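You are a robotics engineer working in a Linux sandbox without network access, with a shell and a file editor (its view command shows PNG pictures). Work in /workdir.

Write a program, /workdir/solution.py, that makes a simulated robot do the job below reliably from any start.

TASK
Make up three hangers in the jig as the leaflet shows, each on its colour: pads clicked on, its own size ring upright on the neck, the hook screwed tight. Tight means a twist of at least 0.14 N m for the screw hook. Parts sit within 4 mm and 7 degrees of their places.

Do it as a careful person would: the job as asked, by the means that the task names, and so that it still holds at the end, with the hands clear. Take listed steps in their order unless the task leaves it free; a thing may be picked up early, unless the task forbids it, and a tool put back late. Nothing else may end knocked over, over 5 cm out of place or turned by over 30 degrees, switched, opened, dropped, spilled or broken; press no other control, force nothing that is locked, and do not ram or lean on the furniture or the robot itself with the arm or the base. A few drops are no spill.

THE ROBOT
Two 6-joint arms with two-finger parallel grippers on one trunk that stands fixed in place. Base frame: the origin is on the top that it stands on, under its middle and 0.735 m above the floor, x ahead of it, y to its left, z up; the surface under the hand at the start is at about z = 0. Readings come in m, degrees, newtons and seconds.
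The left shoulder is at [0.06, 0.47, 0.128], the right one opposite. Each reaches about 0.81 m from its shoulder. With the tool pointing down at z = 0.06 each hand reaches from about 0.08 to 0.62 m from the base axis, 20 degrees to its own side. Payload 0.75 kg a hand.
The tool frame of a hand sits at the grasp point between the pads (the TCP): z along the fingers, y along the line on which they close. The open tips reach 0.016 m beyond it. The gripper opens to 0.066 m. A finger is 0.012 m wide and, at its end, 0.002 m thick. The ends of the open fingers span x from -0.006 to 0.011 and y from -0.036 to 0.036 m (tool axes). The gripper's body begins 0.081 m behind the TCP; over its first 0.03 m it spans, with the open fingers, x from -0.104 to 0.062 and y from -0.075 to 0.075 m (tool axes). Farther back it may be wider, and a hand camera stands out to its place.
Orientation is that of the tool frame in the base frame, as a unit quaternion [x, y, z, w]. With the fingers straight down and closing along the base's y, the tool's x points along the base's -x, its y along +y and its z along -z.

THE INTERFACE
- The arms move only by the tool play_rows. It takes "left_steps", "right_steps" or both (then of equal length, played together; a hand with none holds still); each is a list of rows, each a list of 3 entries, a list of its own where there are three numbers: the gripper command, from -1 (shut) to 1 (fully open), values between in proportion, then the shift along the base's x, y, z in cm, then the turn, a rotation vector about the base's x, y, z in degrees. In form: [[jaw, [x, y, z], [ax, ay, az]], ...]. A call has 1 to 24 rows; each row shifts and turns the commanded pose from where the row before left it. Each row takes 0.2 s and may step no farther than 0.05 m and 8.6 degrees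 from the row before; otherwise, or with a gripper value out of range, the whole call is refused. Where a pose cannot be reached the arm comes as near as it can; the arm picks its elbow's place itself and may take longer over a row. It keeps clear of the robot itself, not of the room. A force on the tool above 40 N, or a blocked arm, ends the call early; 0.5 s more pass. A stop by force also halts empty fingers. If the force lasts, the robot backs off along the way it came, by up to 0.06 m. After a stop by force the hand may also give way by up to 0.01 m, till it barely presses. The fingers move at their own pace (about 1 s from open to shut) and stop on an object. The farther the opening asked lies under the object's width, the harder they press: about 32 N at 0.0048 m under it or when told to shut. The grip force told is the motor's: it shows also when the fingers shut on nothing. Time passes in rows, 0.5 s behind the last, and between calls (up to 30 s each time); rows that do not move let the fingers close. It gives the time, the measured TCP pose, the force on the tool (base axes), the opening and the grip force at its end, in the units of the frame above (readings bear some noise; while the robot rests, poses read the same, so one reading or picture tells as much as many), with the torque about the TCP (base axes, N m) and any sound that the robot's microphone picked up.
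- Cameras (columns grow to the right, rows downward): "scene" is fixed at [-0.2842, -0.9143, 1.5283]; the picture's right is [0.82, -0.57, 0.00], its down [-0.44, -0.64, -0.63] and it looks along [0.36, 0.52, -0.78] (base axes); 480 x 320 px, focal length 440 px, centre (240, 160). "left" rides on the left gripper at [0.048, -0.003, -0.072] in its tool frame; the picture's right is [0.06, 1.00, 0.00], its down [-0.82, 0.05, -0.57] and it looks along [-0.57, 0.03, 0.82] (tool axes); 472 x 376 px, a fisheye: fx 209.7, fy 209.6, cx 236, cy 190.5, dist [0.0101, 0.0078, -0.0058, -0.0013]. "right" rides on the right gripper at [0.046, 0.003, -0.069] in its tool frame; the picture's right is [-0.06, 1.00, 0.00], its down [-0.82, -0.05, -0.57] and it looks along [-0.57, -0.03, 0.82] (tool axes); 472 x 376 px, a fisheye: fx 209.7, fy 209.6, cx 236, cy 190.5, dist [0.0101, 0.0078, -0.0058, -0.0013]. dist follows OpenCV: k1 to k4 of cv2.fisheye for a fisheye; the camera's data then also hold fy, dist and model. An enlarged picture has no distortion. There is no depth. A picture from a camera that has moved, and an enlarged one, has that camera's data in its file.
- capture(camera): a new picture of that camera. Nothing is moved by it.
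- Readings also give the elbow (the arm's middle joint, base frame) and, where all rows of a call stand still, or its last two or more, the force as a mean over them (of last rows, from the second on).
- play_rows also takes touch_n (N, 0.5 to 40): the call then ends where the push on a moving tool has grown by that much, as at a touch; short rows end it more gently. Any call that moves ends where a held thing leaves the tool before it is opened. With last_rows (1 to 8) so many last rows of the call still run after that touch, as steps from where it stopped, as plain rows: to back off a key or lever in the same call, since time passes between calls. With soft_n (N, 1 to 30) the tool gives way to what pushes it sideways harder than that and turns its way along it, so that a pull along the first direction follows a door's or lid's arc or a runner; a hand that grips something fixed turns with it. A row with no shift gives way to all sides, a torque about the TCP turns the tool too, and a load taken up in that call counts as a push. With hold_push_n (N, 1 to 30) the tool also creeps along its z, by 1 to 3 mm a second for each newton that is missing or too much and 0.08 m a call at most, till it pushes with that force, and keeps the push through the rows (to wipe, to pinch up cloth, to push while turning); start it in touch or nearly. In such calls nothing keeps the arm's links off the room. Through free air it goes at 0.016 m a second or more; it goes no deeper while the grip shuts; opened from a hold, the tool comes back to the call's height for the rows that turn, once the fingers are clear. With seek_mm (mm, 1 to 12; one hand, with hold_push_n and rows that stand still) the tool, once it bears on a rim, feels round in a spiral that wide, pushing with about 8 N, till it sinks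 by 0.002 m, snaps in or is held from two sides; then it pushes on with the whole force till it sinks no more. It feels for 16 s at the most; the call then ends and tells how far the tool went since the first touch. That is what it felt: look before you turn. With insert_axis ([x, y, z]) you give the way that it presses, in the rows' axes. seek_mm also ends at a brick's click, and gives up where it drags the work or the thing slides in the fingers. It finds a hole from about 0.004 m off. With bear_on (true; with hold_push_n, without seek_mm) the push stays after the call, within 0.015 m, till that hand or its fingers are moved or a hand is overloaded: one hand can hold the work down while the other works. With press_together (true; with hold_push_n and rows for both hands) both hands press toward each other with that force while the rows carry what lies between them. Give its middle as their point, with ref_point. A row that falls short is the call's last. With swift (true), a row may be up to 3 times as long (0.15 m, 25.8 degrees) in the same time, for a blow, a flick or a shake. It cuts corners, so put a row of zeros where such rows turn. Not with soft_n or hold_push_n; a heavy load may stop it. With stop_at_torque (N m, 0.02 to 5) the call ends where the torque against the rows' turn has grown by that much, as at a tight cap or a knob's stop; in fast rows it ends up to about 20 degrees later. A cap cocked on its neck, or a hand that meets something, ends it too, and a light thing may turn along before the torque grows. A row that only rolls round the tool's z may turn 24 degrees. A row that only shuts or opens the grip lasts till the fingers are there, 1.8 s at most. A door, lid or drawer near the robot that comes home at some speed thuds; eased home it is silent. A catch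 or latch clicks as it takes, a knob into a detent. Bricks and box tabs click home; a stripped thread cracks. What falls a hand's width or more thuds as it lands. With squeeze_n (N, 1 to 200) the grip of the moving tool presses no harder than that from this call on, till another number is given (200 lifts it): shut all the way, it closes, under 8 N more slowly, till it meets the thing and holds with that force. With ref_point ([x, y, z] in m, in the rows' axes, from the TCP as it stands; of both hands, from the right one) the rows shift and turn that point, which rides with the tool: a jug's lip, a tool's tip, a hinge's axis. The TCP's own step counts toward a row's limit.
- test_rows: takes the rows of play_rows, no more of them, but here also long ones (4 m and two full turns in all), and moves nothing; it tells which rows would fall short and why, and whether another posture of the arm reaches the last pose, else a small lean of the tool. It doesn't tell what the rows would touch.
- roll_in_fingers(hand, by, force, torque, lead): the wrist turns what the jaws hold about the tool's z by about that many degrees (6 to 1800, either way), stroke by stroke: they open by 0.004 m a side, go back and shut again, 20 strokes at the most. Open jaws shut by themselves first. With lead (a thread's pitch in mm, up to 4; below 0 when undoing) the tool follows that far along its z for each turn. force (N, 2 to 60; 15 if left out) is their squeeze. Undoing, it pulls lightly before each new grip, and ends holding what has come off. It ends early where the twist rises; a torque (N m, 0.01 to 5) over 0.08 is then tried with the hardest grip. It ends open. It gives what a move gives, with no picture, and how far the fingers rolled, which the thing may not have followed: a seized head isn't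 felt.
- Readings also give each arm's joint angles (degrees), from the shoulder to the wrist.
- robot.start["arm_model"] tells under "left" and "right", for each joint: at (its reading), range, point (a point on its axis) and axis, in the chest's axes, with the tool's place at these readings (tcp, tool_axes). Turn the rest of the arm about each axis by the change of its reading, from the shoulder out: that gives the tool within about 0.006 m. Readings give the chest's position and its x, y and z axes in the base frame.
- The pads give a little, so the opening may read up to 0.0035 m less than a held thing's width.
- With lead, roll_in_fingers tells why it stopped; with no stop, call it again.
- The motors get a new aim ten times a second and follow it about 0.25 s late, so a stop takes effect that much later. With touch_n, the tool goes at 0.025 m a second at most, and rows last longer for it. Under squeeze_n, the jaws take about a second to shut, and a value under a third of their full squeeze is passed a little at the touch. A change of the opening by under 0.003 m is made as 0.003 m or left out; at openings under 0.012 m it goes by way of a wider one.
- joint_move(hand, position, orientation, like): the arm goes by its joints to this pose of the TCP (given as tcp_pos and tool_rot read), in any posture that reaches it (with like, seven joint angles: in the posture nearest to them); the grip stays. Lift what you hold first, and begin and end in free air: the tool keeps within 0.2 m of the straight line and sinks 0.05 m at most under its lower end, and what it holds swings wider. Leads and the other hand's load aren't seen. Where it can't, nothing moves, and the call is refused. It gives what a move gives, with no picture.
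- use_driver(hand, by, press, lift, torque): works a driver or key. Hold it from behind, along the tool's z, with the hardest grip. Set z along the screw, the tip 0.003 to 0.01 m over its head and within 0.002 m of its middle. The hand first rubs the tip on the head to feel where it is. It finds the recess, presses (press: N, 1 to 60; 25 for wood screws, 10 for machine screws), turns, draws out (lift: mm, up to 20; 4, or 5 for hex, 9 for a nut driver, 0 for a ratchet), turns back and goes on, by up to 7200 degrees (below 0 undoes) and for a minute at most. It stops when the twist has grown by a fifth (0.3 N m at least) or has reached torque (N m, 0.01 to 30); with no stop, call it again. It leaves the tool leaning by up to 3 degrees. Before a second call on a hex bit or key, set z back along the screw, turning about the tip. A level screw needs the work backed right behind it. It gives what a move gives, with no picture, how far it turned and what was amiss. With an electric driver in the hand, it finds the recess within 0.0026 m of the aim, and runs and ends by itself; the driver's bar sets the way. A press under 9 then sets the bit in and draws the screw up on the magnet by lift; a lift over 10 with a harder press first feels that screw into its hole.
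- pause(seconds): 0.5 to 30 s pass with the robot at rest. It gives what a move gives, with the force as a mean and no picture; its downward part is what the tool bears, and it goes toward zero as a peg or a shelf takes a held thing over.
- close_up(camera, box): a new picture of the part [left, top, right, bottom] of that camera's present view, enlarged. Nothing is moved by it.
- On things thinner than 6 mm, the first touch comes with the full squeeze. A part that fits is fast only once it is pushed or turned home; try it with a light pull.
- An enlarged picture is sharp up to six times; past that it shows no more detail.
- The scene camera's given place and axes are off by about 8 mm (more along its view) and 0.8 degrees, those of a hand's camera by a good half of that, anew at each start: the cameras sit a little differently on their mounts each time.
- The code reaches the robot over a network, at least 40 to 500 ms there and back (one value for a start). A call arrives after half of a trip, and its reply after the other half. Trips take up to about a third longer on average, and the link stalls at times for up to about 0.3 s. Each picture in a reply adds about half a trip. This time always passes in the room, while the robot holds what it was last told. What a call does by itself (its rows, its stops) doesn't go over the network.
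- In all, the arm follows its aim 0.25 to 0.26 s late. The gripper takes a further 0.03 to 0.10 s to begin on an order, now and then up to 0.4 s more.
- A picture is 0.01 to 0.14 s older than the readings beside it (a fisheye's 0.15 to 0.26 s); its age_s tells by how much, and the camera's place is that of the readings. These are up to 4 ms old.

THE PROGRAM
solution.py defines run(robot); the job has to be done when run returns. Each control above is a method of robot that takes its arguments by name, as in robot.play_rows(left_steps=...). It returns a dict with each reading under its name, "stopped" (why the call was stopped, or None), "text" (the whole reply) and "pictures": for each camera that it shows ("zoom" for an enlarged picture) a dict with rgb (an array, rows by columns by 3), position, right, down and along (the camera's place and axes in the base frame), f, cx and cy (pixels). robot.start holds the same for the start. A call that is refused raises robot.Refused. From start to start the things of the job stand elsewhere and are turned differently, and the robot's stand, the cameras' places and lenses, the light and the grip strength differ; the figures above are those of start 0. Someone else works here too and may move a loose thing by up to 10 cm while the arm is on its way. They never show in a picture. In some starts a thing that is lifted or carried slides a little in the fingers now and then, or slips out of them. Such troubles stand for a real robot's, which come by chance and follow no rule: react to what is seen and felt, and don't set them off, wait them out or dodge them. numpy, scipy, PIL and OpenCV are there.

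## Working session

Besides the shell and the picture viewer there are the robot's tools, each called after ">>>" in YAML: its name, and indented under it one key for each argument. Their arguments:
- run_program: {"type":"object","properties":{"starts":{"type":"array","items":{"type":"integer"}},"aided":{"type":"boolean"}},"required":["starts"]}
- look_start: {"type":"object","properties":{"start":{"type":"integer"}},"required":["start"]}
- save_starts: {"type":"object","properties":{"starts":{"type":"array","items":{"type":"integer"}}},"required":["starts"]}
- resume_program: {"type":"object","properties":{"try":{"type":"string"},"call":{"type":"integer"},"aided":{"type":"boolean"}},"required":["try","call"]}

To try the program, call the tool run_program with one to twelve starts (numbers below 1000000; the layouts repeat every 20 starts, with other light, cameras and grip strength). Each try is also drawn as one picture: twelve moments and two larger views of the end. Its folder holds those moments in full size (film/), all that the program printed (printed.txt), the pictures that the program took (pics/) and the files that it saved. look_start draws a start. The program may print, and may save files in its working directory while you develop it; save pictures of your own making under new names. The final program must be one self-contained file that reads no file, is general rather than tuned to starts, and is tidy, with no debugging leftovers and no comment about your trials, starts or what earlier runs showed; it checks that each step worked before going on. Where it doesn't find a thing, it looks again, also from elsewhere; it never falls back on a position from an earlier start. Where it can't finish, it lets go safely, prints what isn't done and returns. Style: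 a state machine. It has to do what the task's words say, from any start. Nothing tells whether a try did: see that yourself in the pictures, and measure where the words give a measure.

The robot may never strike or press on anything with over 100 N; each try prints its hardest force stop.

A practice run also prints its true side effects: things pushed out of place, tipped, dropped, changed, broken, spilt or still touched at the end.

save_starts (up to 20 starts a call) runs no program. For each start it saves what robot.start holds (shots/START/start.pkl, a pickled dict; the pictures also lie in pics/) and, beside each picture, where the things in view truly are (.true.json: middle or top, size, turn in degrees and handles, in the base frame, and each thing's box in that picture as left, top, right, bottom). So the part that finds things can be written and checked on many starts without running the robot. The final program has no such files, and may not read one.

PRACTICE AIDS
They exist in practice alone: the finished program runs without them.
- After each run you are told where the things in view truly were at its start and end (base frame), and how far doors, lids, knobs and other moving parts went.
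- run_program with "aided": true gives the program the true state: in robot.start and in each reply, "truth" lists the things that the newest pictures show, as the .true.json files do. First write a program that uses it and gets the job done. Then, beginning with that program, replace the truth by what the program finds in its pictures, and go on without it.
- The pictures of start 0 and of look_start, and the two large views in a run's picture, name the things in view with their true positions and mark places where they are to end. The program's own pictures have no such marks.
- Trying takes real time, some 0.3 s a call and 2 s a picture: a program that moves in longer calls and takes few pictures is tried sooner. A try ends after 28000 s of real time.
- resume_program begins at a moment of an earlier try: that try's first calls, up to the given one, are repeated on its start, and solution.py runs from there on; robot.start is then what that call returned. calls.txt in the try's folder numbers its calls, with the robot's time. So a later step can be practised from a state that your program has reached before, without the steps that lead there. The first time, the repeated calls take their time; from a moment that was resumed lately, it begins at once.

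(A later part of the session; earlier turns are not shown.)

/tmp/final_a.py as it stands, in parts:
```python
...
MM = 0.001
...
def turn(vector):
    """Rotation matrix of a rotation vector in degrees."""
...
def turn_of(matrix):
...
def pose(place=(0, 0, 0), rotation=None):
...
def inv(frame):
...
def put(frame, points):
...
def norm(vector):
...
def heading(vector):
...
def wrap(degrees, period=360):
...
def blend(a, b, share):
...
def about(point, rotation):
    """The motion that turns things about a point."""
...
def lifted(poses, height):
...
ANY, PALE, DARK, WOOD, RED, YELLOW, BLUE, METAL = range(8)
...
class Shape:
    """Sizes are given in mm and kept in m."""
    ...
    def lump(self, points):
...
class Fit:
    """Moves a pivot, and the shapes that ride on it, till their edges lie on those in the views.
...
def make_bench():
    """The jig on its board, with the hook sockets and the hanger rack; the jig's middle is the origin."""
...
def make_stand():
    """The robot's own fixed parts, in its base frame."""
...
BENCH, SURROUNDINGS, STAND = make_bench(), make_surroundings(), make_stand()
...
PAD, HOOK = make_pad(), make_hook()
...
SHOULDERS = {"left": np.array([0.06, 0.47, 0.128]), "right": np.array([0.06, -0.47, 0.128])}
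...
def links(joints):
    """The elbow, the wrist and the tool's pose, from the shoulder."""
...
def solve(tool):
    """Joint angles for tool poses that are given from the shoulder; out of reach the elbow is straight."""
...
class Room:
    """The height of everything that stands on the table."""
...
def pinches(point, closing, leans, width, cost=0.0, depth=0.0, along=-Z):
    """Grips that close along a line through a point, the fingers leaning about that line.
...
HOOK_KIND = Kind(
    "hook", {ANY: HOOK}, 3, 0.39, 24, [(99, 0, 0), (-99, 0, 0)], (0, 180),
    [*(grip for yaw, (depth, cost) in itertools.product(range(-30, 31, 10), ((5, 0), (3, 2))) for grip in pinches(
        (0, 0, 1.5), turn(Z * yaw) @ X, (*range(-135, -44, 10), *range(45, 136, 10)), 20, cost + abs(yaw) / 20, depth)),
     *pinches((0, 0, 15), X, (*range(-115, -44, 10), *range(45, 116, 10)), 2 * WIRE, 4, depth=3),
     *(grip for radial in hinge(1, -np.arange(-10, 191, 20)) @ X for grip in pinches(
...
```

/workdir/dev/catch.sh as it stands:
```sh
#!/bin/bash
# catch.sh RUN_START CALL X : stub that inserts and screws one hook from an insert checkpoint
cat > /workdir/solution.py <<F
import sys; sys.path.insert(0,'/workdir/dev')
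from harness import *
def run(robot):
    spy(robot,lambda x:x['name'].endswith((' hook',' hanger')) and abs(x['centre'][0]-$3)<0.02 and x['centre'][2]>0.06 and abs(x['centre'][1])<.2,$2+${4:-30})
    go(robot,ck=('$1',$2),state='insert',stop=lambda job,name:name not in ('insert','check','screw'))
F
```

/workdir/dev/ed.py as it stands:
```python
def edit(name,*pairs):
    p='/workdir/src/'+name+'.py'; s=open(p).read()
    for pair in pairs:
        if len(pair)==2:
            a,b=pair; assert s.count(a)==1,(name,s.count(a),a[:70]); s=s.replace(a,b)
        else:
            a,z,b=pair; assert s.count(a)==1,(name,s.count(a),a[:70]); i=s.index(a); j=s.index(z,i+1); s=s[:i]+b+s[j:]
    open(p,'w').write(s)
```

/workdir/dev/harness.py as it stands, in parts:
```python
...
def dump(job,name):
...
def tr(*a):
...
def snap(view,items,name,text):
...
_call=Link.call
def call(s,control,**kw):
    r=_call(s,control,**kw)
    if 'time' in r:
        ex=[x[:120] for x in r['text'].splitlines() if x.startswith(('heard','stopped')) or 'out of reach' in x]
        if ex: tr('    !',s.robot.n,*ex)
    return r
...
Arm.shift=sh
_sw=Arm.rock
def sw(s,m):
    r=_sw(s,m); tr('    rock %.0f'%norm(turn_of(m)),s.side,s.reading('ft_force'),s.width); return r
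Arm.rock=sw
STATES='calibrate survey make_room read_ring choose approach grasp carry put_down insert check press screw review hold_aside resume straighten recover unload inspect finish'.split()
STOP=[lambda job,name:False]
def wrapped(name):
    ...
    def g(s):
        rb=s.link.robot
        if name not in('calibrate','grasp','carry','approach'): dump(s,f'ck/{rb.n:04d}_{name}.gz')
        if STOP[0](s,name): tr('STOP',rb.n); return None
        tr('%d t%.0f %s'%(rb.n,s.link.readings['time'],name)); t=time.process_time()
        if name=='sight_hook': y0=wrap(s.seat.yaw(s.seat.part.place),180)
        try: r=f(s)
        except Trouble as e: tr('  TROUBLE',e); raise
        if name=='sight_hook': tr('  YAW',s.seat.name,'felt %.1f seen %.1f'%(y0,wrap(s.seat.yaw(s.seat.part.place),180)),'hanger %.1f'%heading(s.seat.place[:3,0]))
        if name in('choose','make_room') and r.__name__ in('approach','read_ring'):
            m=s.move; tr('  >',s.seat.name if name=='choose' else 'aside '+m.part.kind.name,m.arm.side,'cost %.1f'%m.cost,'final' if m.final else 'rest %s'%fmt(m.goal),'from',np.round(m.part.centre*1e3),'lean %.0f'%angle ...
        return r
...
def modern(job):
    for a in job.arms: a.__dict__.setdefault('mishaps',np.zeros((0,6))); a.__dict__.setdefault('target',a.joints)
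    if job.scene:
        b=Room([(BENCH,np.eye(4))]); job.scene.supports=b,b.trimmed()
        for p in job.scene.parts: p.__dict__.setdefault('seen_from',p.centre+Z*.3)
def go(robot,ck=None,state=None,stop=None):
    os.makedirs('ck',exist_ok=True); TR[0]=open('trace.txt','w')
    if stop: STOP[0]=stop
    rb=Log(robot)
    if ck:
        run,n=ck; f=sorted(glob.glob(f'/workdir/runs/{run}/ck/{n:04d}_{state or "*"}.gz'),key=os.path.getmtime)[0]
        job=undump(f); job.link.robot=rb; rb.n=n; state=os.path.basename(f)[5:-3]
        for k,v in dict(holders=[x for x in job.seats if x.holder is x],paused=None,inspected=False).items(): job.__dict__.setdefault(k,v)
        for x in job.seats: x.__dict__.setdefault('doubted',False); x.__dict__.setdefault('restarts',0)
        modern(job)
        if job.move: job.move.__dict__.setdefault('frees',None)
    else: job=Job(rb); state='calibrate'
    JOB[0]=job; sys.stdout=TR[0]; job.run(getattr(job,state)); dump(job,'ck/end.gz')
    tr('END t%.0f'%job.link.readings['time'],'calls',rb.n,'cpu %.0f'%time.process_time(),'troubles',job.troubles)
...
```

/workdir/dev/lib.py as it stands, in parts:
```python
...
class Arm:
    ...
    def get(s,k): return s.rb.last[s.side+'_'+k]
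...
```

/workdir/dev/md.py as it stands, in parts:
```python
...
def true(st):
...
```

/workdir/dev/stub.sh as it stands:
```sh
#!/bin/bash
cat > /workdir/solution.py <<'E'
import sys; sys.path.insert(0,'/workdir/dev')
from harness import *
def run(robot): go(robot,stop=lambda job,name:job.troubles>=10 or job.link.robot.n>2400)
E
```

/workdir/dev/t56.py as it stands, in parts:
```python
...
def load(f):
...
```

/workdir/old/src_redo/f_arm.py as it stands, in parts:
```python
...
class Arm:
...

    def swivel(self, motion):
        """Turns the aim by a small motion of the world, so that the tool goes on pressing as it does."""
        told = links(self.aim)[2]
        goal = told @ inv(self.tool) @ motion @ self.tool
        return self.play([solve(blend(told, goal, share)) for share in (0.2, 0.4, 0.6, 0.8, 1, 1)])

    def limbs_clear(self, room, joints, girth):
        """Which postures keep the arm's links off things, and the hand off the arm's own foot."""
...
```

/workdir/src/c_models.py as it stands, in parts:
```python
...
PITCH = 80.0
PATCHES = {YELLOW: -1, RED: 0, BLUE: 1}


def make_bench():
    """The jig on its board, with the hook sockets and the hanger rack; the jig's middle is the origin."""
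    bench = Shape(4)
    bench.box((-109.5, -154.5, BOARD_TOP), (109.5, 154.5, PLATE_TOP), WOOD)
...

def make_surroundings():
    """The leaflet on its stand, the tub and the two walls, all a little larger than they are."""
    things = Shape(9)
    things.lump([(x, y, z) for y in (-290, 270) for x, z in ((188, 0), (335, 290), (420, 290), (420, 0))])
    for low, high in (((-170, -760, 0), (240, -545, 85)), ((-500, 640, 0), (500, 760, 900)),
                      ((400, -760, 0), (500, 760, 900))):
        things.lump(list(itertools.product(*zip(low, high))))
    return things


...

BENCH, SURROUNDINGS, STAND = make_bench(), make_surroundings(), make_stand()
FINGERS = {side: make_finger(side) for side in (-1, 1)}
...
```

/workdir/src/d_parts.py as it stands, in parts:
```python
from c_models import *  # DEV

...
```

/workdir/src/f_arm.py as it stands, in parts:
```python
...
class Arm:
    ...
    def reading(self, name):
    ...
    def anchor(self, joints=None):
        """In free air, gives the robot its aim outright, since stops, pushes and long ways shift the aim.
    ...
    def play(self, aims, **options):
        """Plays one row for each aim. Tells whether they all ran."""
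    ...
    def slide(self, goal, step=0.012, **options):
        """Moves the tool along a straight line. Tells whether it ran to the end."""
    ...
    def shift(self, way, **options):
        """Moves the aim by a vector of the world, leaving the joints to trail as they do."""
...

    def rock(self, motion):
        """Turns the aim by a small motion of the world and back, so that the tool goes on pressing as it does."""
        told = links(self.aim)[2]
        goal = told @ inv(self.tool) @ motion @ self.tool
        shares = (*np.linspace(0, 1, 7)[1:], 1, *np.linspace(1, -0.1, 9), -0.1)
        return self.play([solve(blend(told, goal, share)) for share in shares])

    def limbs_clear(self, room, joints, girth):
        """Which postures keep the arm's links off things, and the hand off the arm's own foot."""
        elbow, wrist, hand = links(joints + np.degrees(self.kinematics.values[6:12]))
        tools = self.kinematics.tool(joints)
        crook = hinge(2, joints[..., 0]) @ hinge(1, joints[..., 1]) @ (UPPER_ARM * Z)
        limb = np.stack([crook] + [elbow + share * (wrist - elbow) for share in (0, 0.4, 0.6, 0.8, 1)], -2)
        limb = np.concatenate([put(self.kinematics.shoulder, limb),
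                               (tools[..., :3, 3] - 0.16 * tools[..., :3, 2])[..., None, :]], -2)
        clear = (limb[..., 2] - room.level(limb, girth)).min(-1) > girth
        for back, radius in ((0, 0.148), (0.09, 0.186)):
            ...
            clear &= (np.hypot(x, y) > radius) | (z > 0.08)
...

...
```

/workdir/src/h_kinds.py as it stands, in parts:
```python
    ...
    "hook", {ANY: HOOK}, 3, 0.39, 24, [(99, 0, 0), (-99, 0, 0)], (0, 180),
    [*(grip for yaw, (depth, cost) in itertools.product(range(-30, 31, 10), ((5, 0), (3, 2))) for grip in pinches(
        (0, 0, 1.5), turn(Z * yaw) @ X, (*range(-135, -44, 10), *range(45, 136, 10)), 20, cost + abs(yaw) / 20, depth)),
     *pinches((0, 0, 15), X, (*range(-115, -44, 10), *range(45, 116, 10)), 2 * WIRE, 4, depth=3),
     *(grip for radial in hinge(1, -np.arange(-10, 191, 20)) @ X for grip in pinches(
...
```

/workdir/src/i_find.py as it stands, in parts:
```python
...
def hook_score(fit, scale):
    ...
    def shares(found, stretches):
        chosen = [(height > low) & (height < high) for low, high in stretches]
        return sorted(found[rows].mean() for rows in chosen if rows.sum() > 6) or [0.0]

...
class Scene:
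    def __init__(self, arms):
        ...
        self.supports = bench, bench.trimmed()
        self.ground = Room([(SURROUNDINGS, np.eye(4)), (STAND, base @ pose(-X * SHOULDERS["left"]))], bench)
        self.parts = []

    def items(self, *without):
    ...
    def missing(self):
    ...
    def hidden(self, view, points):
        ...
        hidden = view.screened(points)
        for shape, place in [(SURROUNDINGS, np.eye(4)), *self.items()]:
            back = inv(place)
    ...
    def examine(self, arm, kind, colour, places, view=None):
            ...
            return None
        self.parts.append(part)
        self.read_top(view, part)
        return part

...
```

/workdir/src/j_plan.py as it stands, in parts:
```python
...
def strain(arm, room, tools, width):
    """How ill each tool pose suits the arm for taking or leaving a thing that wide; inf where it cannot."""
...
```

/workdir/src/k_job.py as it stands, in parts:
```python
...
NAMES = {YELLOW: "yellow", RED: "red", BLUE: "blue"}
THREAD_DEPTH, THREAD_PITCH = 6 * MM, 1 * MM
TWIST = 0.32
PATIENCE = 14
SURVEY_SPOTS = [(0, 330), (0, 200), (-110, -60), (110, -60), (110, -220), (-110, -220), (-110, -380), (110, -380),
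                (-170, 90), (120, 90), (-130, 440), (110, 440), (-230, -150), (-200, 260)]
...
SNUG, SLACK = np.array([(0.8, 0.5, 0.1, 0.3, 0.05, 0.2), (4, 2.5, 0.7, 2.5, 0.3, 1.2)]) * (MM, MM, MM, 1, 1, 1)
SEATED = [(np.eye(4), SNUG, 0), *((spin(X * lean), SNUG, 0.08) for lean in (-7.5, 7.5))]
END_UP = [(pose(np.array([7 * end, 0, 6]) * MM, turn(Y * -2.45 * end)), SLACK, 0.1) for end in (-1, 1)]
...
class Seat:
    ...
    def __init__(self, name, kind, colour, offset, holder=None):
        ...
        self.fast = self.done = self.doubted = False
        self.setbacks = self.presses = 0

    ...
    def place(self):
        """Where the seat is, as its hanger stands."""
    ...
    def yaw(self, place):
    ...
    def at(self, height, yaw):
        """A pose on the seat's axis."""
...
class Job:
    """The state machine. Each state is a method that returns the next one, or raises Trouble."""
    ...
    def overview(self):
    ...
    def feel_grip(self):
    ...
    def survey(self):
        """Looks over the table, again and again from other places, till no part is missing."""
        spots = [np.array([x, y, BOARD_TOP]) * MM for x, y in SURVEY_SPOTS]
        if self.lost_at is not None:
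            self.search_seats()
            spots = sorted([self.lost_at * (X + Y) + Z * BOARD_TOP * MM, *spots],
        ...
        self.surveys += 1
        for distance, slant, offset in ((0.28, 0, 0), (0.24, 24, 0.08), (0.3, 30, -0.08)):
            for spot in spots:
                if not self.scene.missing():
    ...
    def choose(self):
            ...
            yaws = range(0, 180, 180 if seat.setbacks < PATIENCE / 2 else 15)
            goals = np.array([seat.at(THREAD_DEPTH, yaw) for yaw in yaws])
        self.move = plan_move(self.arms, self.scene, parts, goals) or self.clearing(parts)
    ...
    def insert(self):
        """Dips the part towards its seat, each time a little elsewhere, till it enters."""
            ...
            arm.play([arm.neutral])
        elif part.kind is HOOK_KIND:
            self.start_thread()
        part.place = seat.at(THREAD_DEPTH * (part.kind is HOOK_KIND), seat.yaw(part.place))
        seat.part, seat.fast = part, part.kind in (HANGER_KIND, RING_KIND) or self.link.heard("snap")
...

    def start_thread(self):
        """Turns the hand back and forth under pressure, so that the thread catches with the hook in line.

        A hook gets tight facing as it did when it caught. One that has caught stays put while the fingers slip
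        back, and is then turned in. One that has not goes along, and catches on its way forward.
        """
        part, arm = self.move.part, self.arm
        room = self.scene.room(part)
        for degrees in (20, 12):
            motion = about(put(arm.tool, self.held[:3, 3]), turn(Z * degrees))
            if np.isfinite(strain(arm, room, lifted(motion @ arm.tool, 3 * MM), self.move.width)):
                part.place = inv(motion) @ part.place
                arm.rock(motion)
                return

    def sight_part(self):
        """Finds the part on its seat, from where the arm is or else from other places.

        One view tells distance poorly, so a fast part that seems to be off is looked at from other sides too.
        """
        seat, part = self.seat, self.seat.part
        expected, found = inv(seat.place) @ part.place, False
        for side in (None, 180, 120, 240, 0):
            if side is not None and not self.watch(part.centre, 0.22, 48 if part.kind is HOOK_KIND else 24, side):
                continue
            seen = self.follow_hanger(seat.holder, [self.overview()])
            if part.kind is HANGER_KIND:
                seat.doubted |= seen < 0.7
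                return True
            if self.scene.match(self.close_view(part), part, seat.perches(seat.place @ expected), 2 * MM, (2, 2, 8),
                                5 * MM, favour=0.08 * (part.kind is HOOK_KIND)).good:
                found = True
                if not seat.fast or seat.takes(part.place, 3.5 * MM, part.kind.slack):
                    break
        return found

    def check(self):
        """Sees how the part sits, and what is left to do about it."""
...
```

```bash
cd /workdir; ls shots | tr '\n' ' '; python3 dev/tile.py runs/091_start129/film/11_5454s.png runs/091_start129/film/02_236s.png -c 2 -s 1.3; python3 - <<'E'
import json,glob
for s in sorted(glob.glob('/workdir/shots/*'),key=lambda s:int(s.split('/')[-1]))[:20]:
    f=glob.glob(s+'/pics/*scene.true.json') or glob.glob(s+'/*scene*.true.json') or glob.glob(s+'/**/*.true.json',recursive=True)
    t=json.load(open(f[0])); t=t['things'] if isinstance(t,dict) else t
    print(s.split('/')[-1],[(x['name'],x.get('centre'),x.get('size'),x.get('yaw')) for x in t if any(k in x['name'] for k in('leaflet','jig','stand'))])
E
```

```text
0 1 10 11 12 13 14 15 16 17 18 19 2 3 4 5 6 7 8 9 0 [('hanger jig', [0.37, 0.09, 0.027], [0.31, 0.22, 0.032], -90.0)]
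1 [('hanger jig', [0.37, 0.04, 0.027], [0.31, 0.22, 0.032], -90.0)]
2 [('hanger jig', [0.37, 0.09, 0.027], [0.31, 0.22, 0.032], -90.0)]
3 [('hanger jig', [0.37, -0.01, 0.027], [0.31, 0.22, 0.032], -90.0)]
4 [('hanger jig', [0.37, 0.09, 0.027], [0.31, 0.22, 0.032], -90.0)]
5 [('hanger jig', [0.37, 0.04, 0.027], [0.31, 0.22, 0.032], -90.0)]
6 [('hanger jig', [0.37, 0.04, 0.027], [0.31, 0.22, 0.032], -90.0)]
7 [('hanger jig', [0.37, -0.01, 0.027], [0.31, 0.22, 0.032], -90.0)]
8 [('hanger jig', [0.37, 0.09, 0.027], [0.31, 0.22, 0.032], -90.0)]
9 [('hanger jig', [0.37, 0.09, 0.027], [0.31, 0.22, 0.032], -90.0)]
10 [('hanger jig', [0.37, 0.09, 0.027], [0.31, 0.22, 0.032], -90.0)]
11 [('hanger jig', [0.37, 0.09, 0.027], [0.31, 0.22, 0.032], -90.0)]
12 [('hanger jig', [0.37, 0.09, 0.027], [0.31, 0.22, 0.032], -90.0)]
13 [('hanger jig', [0.37, 0.09, 0.027], [0.31, 0.22, 0.032], -90.0)]
14 [('hanger jig', [0.37, -0.01, 0.027], [0.31, 0.22, 0.032], -90.0)]
15 [('hanger jig', [0.37, -0.01, 0.027], [0.31, 0.22, 0.032], -90.0)]
16 [('hanger jig', [0.37, -0.01, 0.027], [0.31, 0.22, 0.032], -90.0)]
17 [('hanger jig', [0.37, 0.09, 0.027], [0.31, 0.22, 0.032], -90.0)]
18 [('hanger jig', [0.37, -0.01, 0.027], [0.31, 0.22, 0.032], -90.0)]
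19 [('hanger jig', [0.37, 0.09, 0.027], [0.31, 0.22, 0.032], -90.0)]
```

View /workdir/view/t.png

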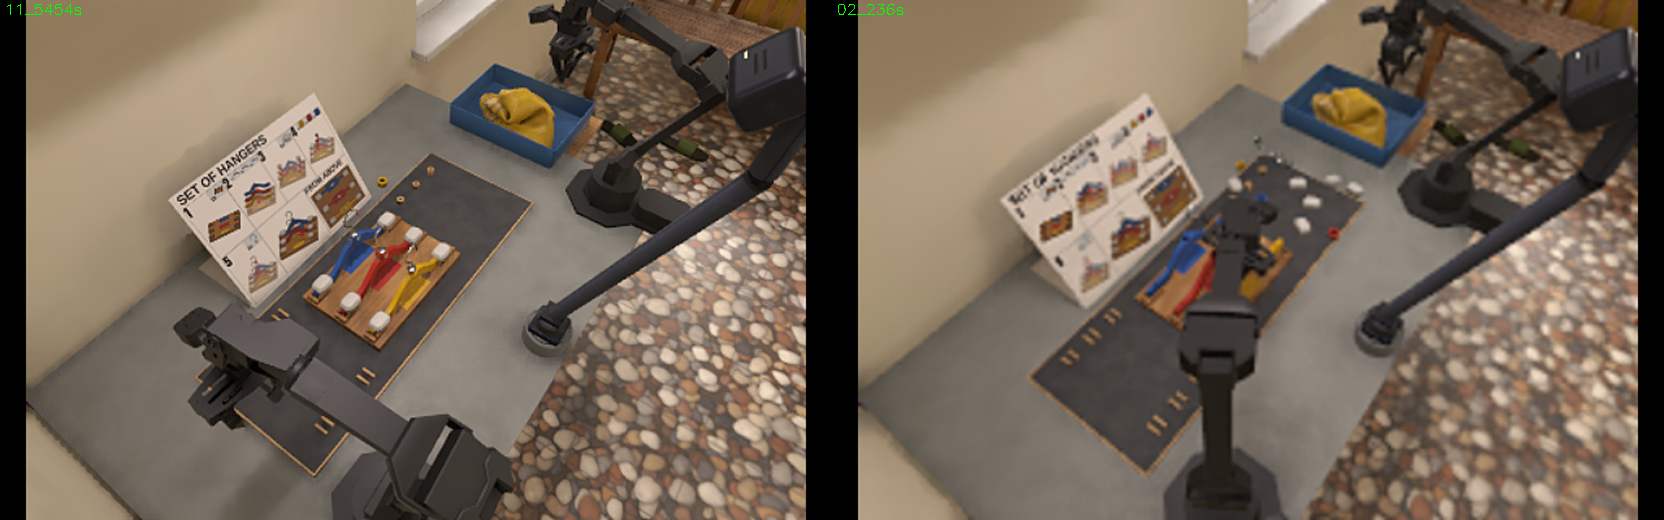

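```bash
cd /workdir; cp -r src old/src_final_c; grep -n "SURROUNDINGS" -r src/*.py dev/harness.py dev/vis.py; cd dev; python3 - <<'E'
from ed import edit
edit('f_arm',('    def rock(self, motion):','    def limbs_clear',
'''    def swivel(self, motion):
        """Turns the aim by a small motion of the world, so that the tool goes on pressing as it does."""
        told = links(self.aim)[2]
        goal = told @ inv(self.tool) @ motion @ self.tool
        return self.play([solve(blend(told, goal, share)) for share in (0.2, 0.4, 0.6, 0.8, 1, 1)])

'''))
edit('h_kinds',('''    [*(grip for yaw, (depth, cost) in itertools.product(range(-30, 31, 10), ((5, 0), (3, 2))) for grip in pinches(
        (0, 0, 1.5), turn(Z * yaw) @ X, (*range(-135, -44, 10), *range(45, 136, 10)), 20, cost + abs(yaw) / 20, depth)),
''','''    [*(grip for yaw, (depth, cost) in itertools.product(range(-30, 31, 10), ((5, 0), (3, 2))) for grip in pinches(
        (0, 0, 2.5), turn(Z * yaw) @ X, (*range(-135, -44, 10), *range(45, 136, 10)), 20, cost + abs(yaw) / 20, depth)),
'''))
edit('c_models',('''PATCHES = {YELLOW: -1, RED: 0, BLUE: 1}
''','''PATCHES = {YELLOW: -1, RED: 0, BLUE: 1}

# How far the leaflet's stand reaches towards the robot, to the right and to the left: at the most, and at the least.
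LEAFLET_SIDES = np.array([-X, -Y, Y])
LEAFLET_MOST, LEAFLET_LEAST = np.array([(-188.0, 290, 270), (-215, 190, 190)])
'''),
('def make_surroundings():','    for low, high in','''def make_surroundings(front, right, left):
    """The leaflet on a stand that reaches so far, and the tub and the two walls, a little larger than they are."""
    things = Shape(9)
    things.lump([(x, y, z) for y in (-right, left) for x, z in ((-front, 0), (147 - front, 290), (420, 290), (420, 0))])
'''),
('BENCH, SURROUNDINGS, STAND = make_bench(), make_surroundings(), make_stand()',
 'BENCH, STAND = make_bench(), make_stand()\nSURROUNDINGS, SURE_SURROUNDINGS = make_surroundings(*LEAFLET_MOST), make_surroundings(*LEAFLET_LEAST)'))
edit('i_find',('''        self.ground = Room([(SURROUNDINGS, np.eye(4)), (STAND, base @ pose(-X * SHOULDERS["left"]))], bench)
        self.parts = []
''','''        self.fixtures = Room([(STAND, base @ pose(-X * SHOULDERS["left"]))], bench)
        self.ground = Room([(SURROUNDINGS, np.eye(4))], self.fixtures)
        self.backdrop, self.leaflet = SURROUNDINGS, LEAFLET_MOST.copy()
        self.parts = []

    def make_way(self, part):
        """The leaflet's stand has to end short of a part that is seen to lie there."""
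        edges = (put(part.place, part.kind.hull) @ LEAFLET_SIDES.T).min(0) / MM
        if (edges < self.leaflet).all():
            side = np.argmax(edges - LEAFLET_LEAST)
            self.leaflet[side] = max(edges[side], LEAFLET_LEAST[side])
            self.ground = Room([(make_surroundings(*self.leaflet), np.eye(4))], self.fixtures)
'''),
('[(SURROUNDINGS, np.eye(4)), *self.items()]:','[(self.backdrop, np.eye(4)), *self.items()]:'),
('''        self.parts.append(part)
''','''        self.parts.append(part)
        self.make_way(part)
'''))
edit('k_job',
('''THREAD_DEPTH, THREAD_PITCH = 6 * MM, 1 * MM
TWIST = 0.32
''','''THREAD_DEPTH, THREAD_PITCH = 6 * MM, 1 * MM
TWIST, TWIST_YIELDS = 0.32, 2
PULL = 7 * MM
'''),
('''SEATED = [(np.eye(4), SNUG, 0)''','''HANGING = np.array([0.8 * MM, 0.5 * MM, PULL / 2, 1, 1, 0.3])
SEATED = [(np.eye(4), SNUG, 0)'''),
('self.setbacks = self.presses = 0','self.setbacks = self.presses = self.false_starts = 0'),
('''        """Looks over the table, again and again from other places, till no part is missing."""''',
 '''        """Looks over the table, again and again from other places, till no part is missing.

        The last round also takes in the strip where the leaflet may stand, whose drawings look much like parts.
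        """'''),
('''        for distance, slant, offset in ((0.28, 0, 0), (0.24, 24, 0.08), (0.3, 30, -0.08)):
''','''        for distance, slant, offset, backdrop in ((0.28, 0, 0, SURROUNDINGS), (0.24, 24, 0.08, SURROUNDINGS),
                                                  (0.3, 30, -0.08, SURE_SURROUNDINGS)):
            self.scene.backdrop = backdrop
'''),
('seat.at(THREAD_DEPTH, yaw) for yaw in yaws','seat.at(THREAD_DEPTH, yaw + TWIST_YIELDS) for yaw in yaws'),
('''        elif part.kind is HOOK_KIND:
            self.start_thread()
        part.place = seat.at(''','''        return self.start_thread if part.kind is HOOK_KIND and seat.false_starts < 3 else self.leave

    def leave(self):
        seat, part = self.seat, self.move.part
        part.place = seat.at('''),
('    def start_thread(self):','    def sight_part(self):','''    def start_thread(self):
        """Turns a hook a little way in under pressure, and tries it with a light pull.

        A hook gets tight facing as it did when its thread caught, and at the very start of the thread a touch can
        free it again. So one that comes out is turned back in line and put in anew.
        """
        seat, part, arm = self.seat, self.move.part, self.arm
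        room, square = self.scene.room(part), arm.tool
        for degrees in (14, 10):
            motion = about(put(square, self.held[:3, 3]), turn(Z * -degrees))
            if np.isfinite(strain(arm, room, lifted(motion @ square, 3 * MM), self.move.width)):
                break
        else:
            return self.leave
        arm.shift(-Z * 3 * MM)
        arm.swivel(motion)
        turned = arm.tool
        arm.slide(lifted(turned, PULL), 0.004)
        if self.hanger_hangs((arm.tool - turned)[2, 3]):
            arm.slide(lifted(turned, -1 * MM), 0.004)
            return self.leave
        seat.false_starts += 1
        arm.slide(lifted(square, PULL))
        arm.slide(lifted(square, 0.03))
        arm.anchor()
        return self.insert

    def hanger_hangs(self, rise):
        """Whether the hanger has come along with a hook that was lifted so far."""
        hanger = self.seat.holder.part
        self.feel_grip()
        self.move.part.place = self.arm.tool @ self.held
        fits = [Fit([view], [(hanger.shape, np.eye(4))], lifted(hanger.place, share * rise), HANGING, (7, 4, 3),
                    self.scene.items(hanger)) for view in [self.overview()] for share in (0, 1)]
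        return (max(fits, key=lambda fit: fit.share).pivot - hanger.place)[2, 3] > rise / 2

'''))
E
sed -n '/def insert/,/def sight_part/p' /workdir/src/k_job.py
```

```text
src/c_models.py:72:BENCH, SURROUNDINGS, STAND = make_bench(), make_surroundings(), make_stand()
src/i_find.py:164:        self.ground = Room([(SURROUNDINGS, np.eye(4)), (STAND, base @ pose(-X * SHOULDERS["left"]))], bench)
src/i_find.py:183:        for shape, place in [(SURROUNDINGS, np.eye(4)), *self.items()]:
dev/harness.py:11:SHAPES=[BENCH,SURROUNDINGS,STAND,*FINGERS.values(),*HANGERS.values(),*RINGS.values(),PAD,HOOK,*KINDS]
    def insert(self):
        """Dips the part towards its seat, each time a little elsewhere, till it enters."""
        seat, part, arm = self.seat, self.move.part, self.arm
        start, aim, entered = np.multiply(ENTRIES[part.kind.name], MM)
        self.link.sounds.clear()
        blocked = 0
        for attempt in range(24):
            home, axis = self.sight_seat(), seat.place[:3, 2]
            offset = turn(Z * 137.5 * attempt) @ X * 0.55 * MM * math.sqrt(max(attempt - 1, 0))
            hover = pose(offset + axis * start) @ home
            arm.slide(hover)
            if self.height_over_seat() > start + 4 * MM:
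                blocked += 1
            else:
                arm.slide(pose(offset + axis * aim - arm.drift(hover)) @ home, 0.004)
                if self.link.heard("snap") or self.has_sunk_to(entered):
                    break
            arm.slide(pose(axis * (start + 8 * MM)) @ home)
            arm.anchor()
            if blocked > 2 + attempt / 2:
                raise Trouble(f"something is in the way of the {seat.name}")
        else:
            raise Trouble(f"the {part.kind.name} does not enter")
        if part.kind is RING_KIND:
            arm.slide(pose(axis * 1.5 * MM) @ home, 0.004)
        elif part.kind is PAD_KIND:
            arm.shift(-axis * 5 * MM)
            arm.play([arm.neutral])
        return self.start_thread if part.kind is HOOK_KIND and seat.false_starts < 3 else self.leave

    def leave(self):
        seat, part = self.seat, self.move.part
        part.place = seat.at(THREAD_DEPTH * (part.kind is HOOK_KIND), seat.yaw(part.place))
        seat.part, seat.fast = part, part.kind in (HANGER_KIND, RING_KIND) or self.link.heard("snap")
        for rider in self.riders(seat):
            rider.part.place = rider.place
        self.let_go()
        return self.check

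    def height_over_seat(self):
        self.feel_grip()
        return self.seat.height(self.arm.tool @ self.held)

    def has_sunk_to(self, height):
        """Whether the hand is low enough, and the part has not just slid or tipped between the fingers."""
        if self.height_over_seat() > height:
            return False
        self.look_in_hand()
        part = self.move.part
        return self.height_over_seat() < height and self.seat.takes(part.place, 2 * height, part.kind.slack + 4)

    def start_thread(self):
        """Turns a hook a little way in under pressure, and tries it with a light pull.

        A hook gets tight facing as it did when its thread caught, and at the very start of the thread a touch can
        free it again. So one that comes out is turned back in line and put in anew.
        """
        seat, part, arm = self.seat, self.move.part, self.arm
        room, square = self.scene.room(part), arm.tool
        for degrees in (14, 10):
            motion = about(put(square, self.held[:3, 3]), turn(Z * -degrees))
            if np.isfinite(strain(arm, room, lifted(motion @ square, 3 * MM), self.move.width)):
                break
        else:
            return self.leave
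        arm.shift(-Z * 3 * MM)
        arm.swivel(motion)
        turned = arm.tool
        arm.slide(lifted(turned, PULL), 0.004)
        if self.hanger_hangs((arm.tool - turned)[2, 3]):
            arm.slide(lifted(turned, -1 * MM), 0.004)
            return self.leave
        seat.false_starts += 1
        arm.slide(lifted(square, PULL))
        arm.slide(lifted(square, 0.03))
        arm.anchor()
        return self.insert

    def hanger_hangs(self, rise):
        """Whether the hanger has come along with a hook that was lifted so far."""
        hanger = self.seat.holder.part
        self.feel_grip()
        self.move.part.place = self.arm.tool @ self.held
        fits = [Fit([view], [(hanger.shape, np.eye(4))], lifted(hanger.place, share * rise), HANGING, (7, 4, 3),
                    self.scene.items(hanger)) for view in [self.overview()] for share in (0, 1)]
        return (max(fits, key=lambda fit: fit.share).pivot - hanger.place)[2, 3] > rise / 2

    def sight_part(self):
```

```bash
cd /workdir/dev; python3 - <<'E'
from ed import edit
edit('h_kinds',('''    [*(grip for yaw, (depth, cost) in itertools.product(range(-30, 31, 10), ((5, 0), (3, 2))) for grip in pinches(
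        (0, 0, 2.5), turn(Z * yaw) @ X, (*range(-135, -44, 10), *range(45, 136, 10)), 20, cost + abs(yaw) / 20, depth)),
''','''    [*(grip for yaw in range(-30, 31, 10) for z, depth, cost in ((2.5, 5, 0), (1.5, 3, 2)) for grip in pinches(
        (0, 0, z), turn(Z * yaw) @ X, (*range(-135, -44, 10), *range(45, 136, 10)), 20, cost + abs(yaw) / 20, depth)),
'''))
p='/workdir/dev/harness.py'; s=open(p).read()
s=s.replace('''_sw=Arm.rock
def sw(s,m):
    r=_sw(s,m); tr('    rock %.0f'%norm(turn_of(m)),s.side,s.reading('ft_force'),s.width); return r
Arm.rock=sw
''','''_sw=Arm.swivel
def sw(s,m):
    r=_sw(s,m); tr('    swivel %.0f'%norm(turn_of(m)),s.side,s.reading('ft_force'),s.width); return r
Arm.swivel=sw
TRUTH=[[]]
def truly(job):
    x0=0.371+job.seat.holder.offset[0,3]
    return ' | '.join('%s z%.1f y%s t%s'%(x['name'],x['centre'][2]*1e3,x.get('yaw'),x.get('tilt')) for x in TRUTH[0] if x['name'].endswith((' hook',' hanger')) and abs(x['centre'][0]-x0)<0.025 and x['centre'][2]>0.06 and abs(x['centre'][1]-.04)<.1)
_hh=Job.hanger_hangs
def hh(s,rise):
    fits=[]; F=k_job.Fit
    def spyfit(*a,**k): fits.append(F(*a,**k)); return fits[-1]
    k_job.Fit=spyfit
    try: r=_hh(s,rise)
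    finally: k_job.Fit=F
    h=s.seat.holder.part; os.makedirs('m',exist_ok=True); dump((s.arm.view,h,rise,[p for p in s.scene.parts if p is not h],truly(s)),f'm/h{N[0]+1:03d}.gz')
    n=snap(s.arm.view,[(h.shape,max(fits,key=lambda f:f.share).pivot)],'hangs','')
    tr('    PULL v%d'%n,r,'rise %.1f'%(rise*1e3),*['%.1f:%.2f/%d'%((f.pivot-h.place)[2,3]*1e3,f.share,f.count) for f in fits],truly(s)); return r
Job.hanger_hangs=hh
''')
s=s.replace('''    r=_call(s,control,**kw)
    if 'time' in r:''','''    r=_call(s,control,**kw)
    if r.get('truth') and control=='capture': t=r['truth']; TRUTH[0]=t['things'] if isinstance(t,dict) else t
    if 'time' in r:''')
s=s.replace("put_down insert check","put_down insert start_thread leave check")
s=s.replace("        if name=='sight_hook': y0=wrap(s.seat.yaw(s.seat.part.place),180)\n","        if name in('start_thread','screw'): tr('  HOOK',name,s.seat.name,'yaw %.1f'%wrap(s.seat.yaw((s.seat.part or s.move.part).place),180),truly(s))\n")
s=s.replace("""        if name=='sight_hook': tr('  YAW',s.seat.name,'felt %.1f seen %.1f'%(y0,wrap(s.seat.yaw(s.seat.part.place),180)),'hanger %.1f'%heading(s.seat.place[:3,0]))\n""","")
s=s.replace("x.__dict__.setdefault('restarts',0)","x.__dict__.setdefault('false_starts',0)")
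s=s.replace("""        for p in job.scene.parts: p.__dict__""","""        sc=job.scene; sc.__dict__.setdefault('backdrop',SURROUNDINGS); sc.__dict__.setdefault('leaflet',LEAFLET_MOST.copy()); sc.__dict__.setdefault('fixtures',sc.ground)
        for p in job.scene.parts: p.__dict__""")
open(p,'w').write(s)
E
sed -i "s/('insert','check','screw')/('insert','start_thread','leave','check','screw')/" catch.sh
cd /workdir; cat > solution.py <<'F'
import sys; sys.path.insert(0,'/workdir/dev')
from harness import *
def run(robot):
    go(robot,ck=('054_start98',613),state='insert',stop=lambda job,name:name not in ('insert','start_thread','leave','check'))
F
python3 -c "import solution"
```

```text
(no output)
```

>>> resume_program:
  try: "054_start98"
  call: 613
  aided: true

```text
start 98: the program ran to its end; ended at 753 s after 14 calls; force stops 0; side effects: none; picture: runs/093_start98/film.png
truly, at the start (base frame, m): yellow hanger middle [0.384, 0.415, 0.051], turned 171.0 degrees; yellow size ring middle [0.377, -0.334, 0.019], turned 104.0 degrees; red hanger middle [0.37, 0.329, 0.055], turned 0.0 degrees; red size ring middle [0.378, -0.236, 0.019], turned -94.0 degrees; blue hanger middle [0.35, 0.206, 0.055], turned 168.0 degrees; blue size ring middle [0.192, -0.226, 0.012], turned -26.0 degrees; screw hook middle [0.545, -0.298, 0.012], turned -45.0 degrees; shoulder pad middle [0.209, -0.013, 0.022], turned 130.0 degrees; shoulder pad middle [0.262, -0.445, 0.017], turned 157.0 degrees; screw hook middle [0.508, -0.438, 0.01], turned 122.0 degrees; shoulder pad middle [0.306, -0.367, 0.022], turned 46.0 degrees; shoulder pad middle [0.211, -0.287, 0.022], turned -16.0 degrees; screw hook middle [0.405, -0.432, 0.013], turned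 -35.0 degrees; shoulder pad middle [0.263, -0.221, 0.022], turned 111.0 degrees; shoulder pad middle [0.199, -0.375, 0.02], turned 23.0 degrees; hanger jig middle [0.37, -0.01, 0.027], turned -90.0 degrees
truly, at the end (base frame, m): yellow hanger middle [0.29, -0.01, 0.075], turned 90.0 degrees; yellow size ring middle [0.29, -0.009, 0.111], turned -63.0 degrees; red hanger middle [0.37, -0.011, 0.075], turned 90.0 degrees; red size ring middle [0.37, -0.011, 0.111], turned 34.0 degrees; blue hanger middle [0.45, -0.011, 0.075], turned 90.0 degrees; blue size ring middle [0.451, -0.011, 0.111], turned -180.0 degrees; screw hook middle [0.546, -0.298, 0.012], turned -45.0 degrees; shoulder pad middle [0.45, 0.103, 0.059], turned 90.0 degrees; shoulder pad middle [0.29, -0.124, 0.059], turned -90.0 degrees; screw hook middle [0.508, -0.438, 0.01], turned 122.0 degrees; shoulder pad middle [0.45, -0.125, 0.059], turned -90.0 degrees; shoulder pad middle [0.29, 0.104, 0.059], turned -90.0 degrees; screw hook middle [0.45, -0.011, 0.156], turned 74.0 degrees; shoulder pad middle [0.37, 0.103, 0.059], turned -90.0 degrees; shoulder pad middle [0.37, -0.125, 0.059], turned -90.0 degrees; hanger jig middle [0.371, -0.01, 0.027], turned -90.0 degrees
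```

```bash
cd /workdir; cat runs/093_start98/trace.txt | cut -c1-220
```

```text
613 t740 insert
    v1 hook ok 0.60/212 at [ 81.8   0.1 177.2] tilt 4 moved 0.1/4
    v2 follow 0.88 [80.2  0.9 31. ] lean 0.1
    peck [ 0.4 -0.3  6.2] [0.1, -1.6, 5.1] 0.0183
    v3 hook ok 0.58/198 at [ 81.2   0.5 149. ] tilt 0 moved 0.8/1
    v4 hook ok 0.62/196 at [ 81.6   0.5 149. ] tilt 0 moved 1.4/0
    peck [ 1.2 -0.3  5.9] [0.1, -1.6, 5.1] 0.0183
618 t743 start_thread
  HOOK start_thread hook of the blue hanger yaw 0.1 blue hanger z75.0 y90.0 t0 | screw hook z184.0 y87.0 t3
    shift [ 83.1   0.4 123.5] [-0.7, 0.0, 6.1]
    swivel 14 left [1.6, -2.1, 8.7] 0.0183
    PULL v5 True rise 4.0 3.8:0.89/143 3.8:0.92/141 blue hanger z79.0 y90.0 t2 | screw hook z159.0 y75.0 t2
623 t749 leave
625 t752 check
    v6 follow 0.88 [80.5 -0.5 31. ] lean 0.1
    v7 hook ok 0.60/253 at [ 81.5  -0.9 149. ] tilt 0 moved 0.9/2
STOP 627
Not done: hook of the yellow hanger, hook of the red hanger, hook of the blue hanger
END t752 calls 627 cpu 3 troubles 0
```

```bash
cd /workdir; sed -i 's/^PULL = 7 \* MM/PULL = 8 * MM/' src/k_job.py; bash dev/stub.sh; python3 -c "import solution"
```

```text
(no output)
```

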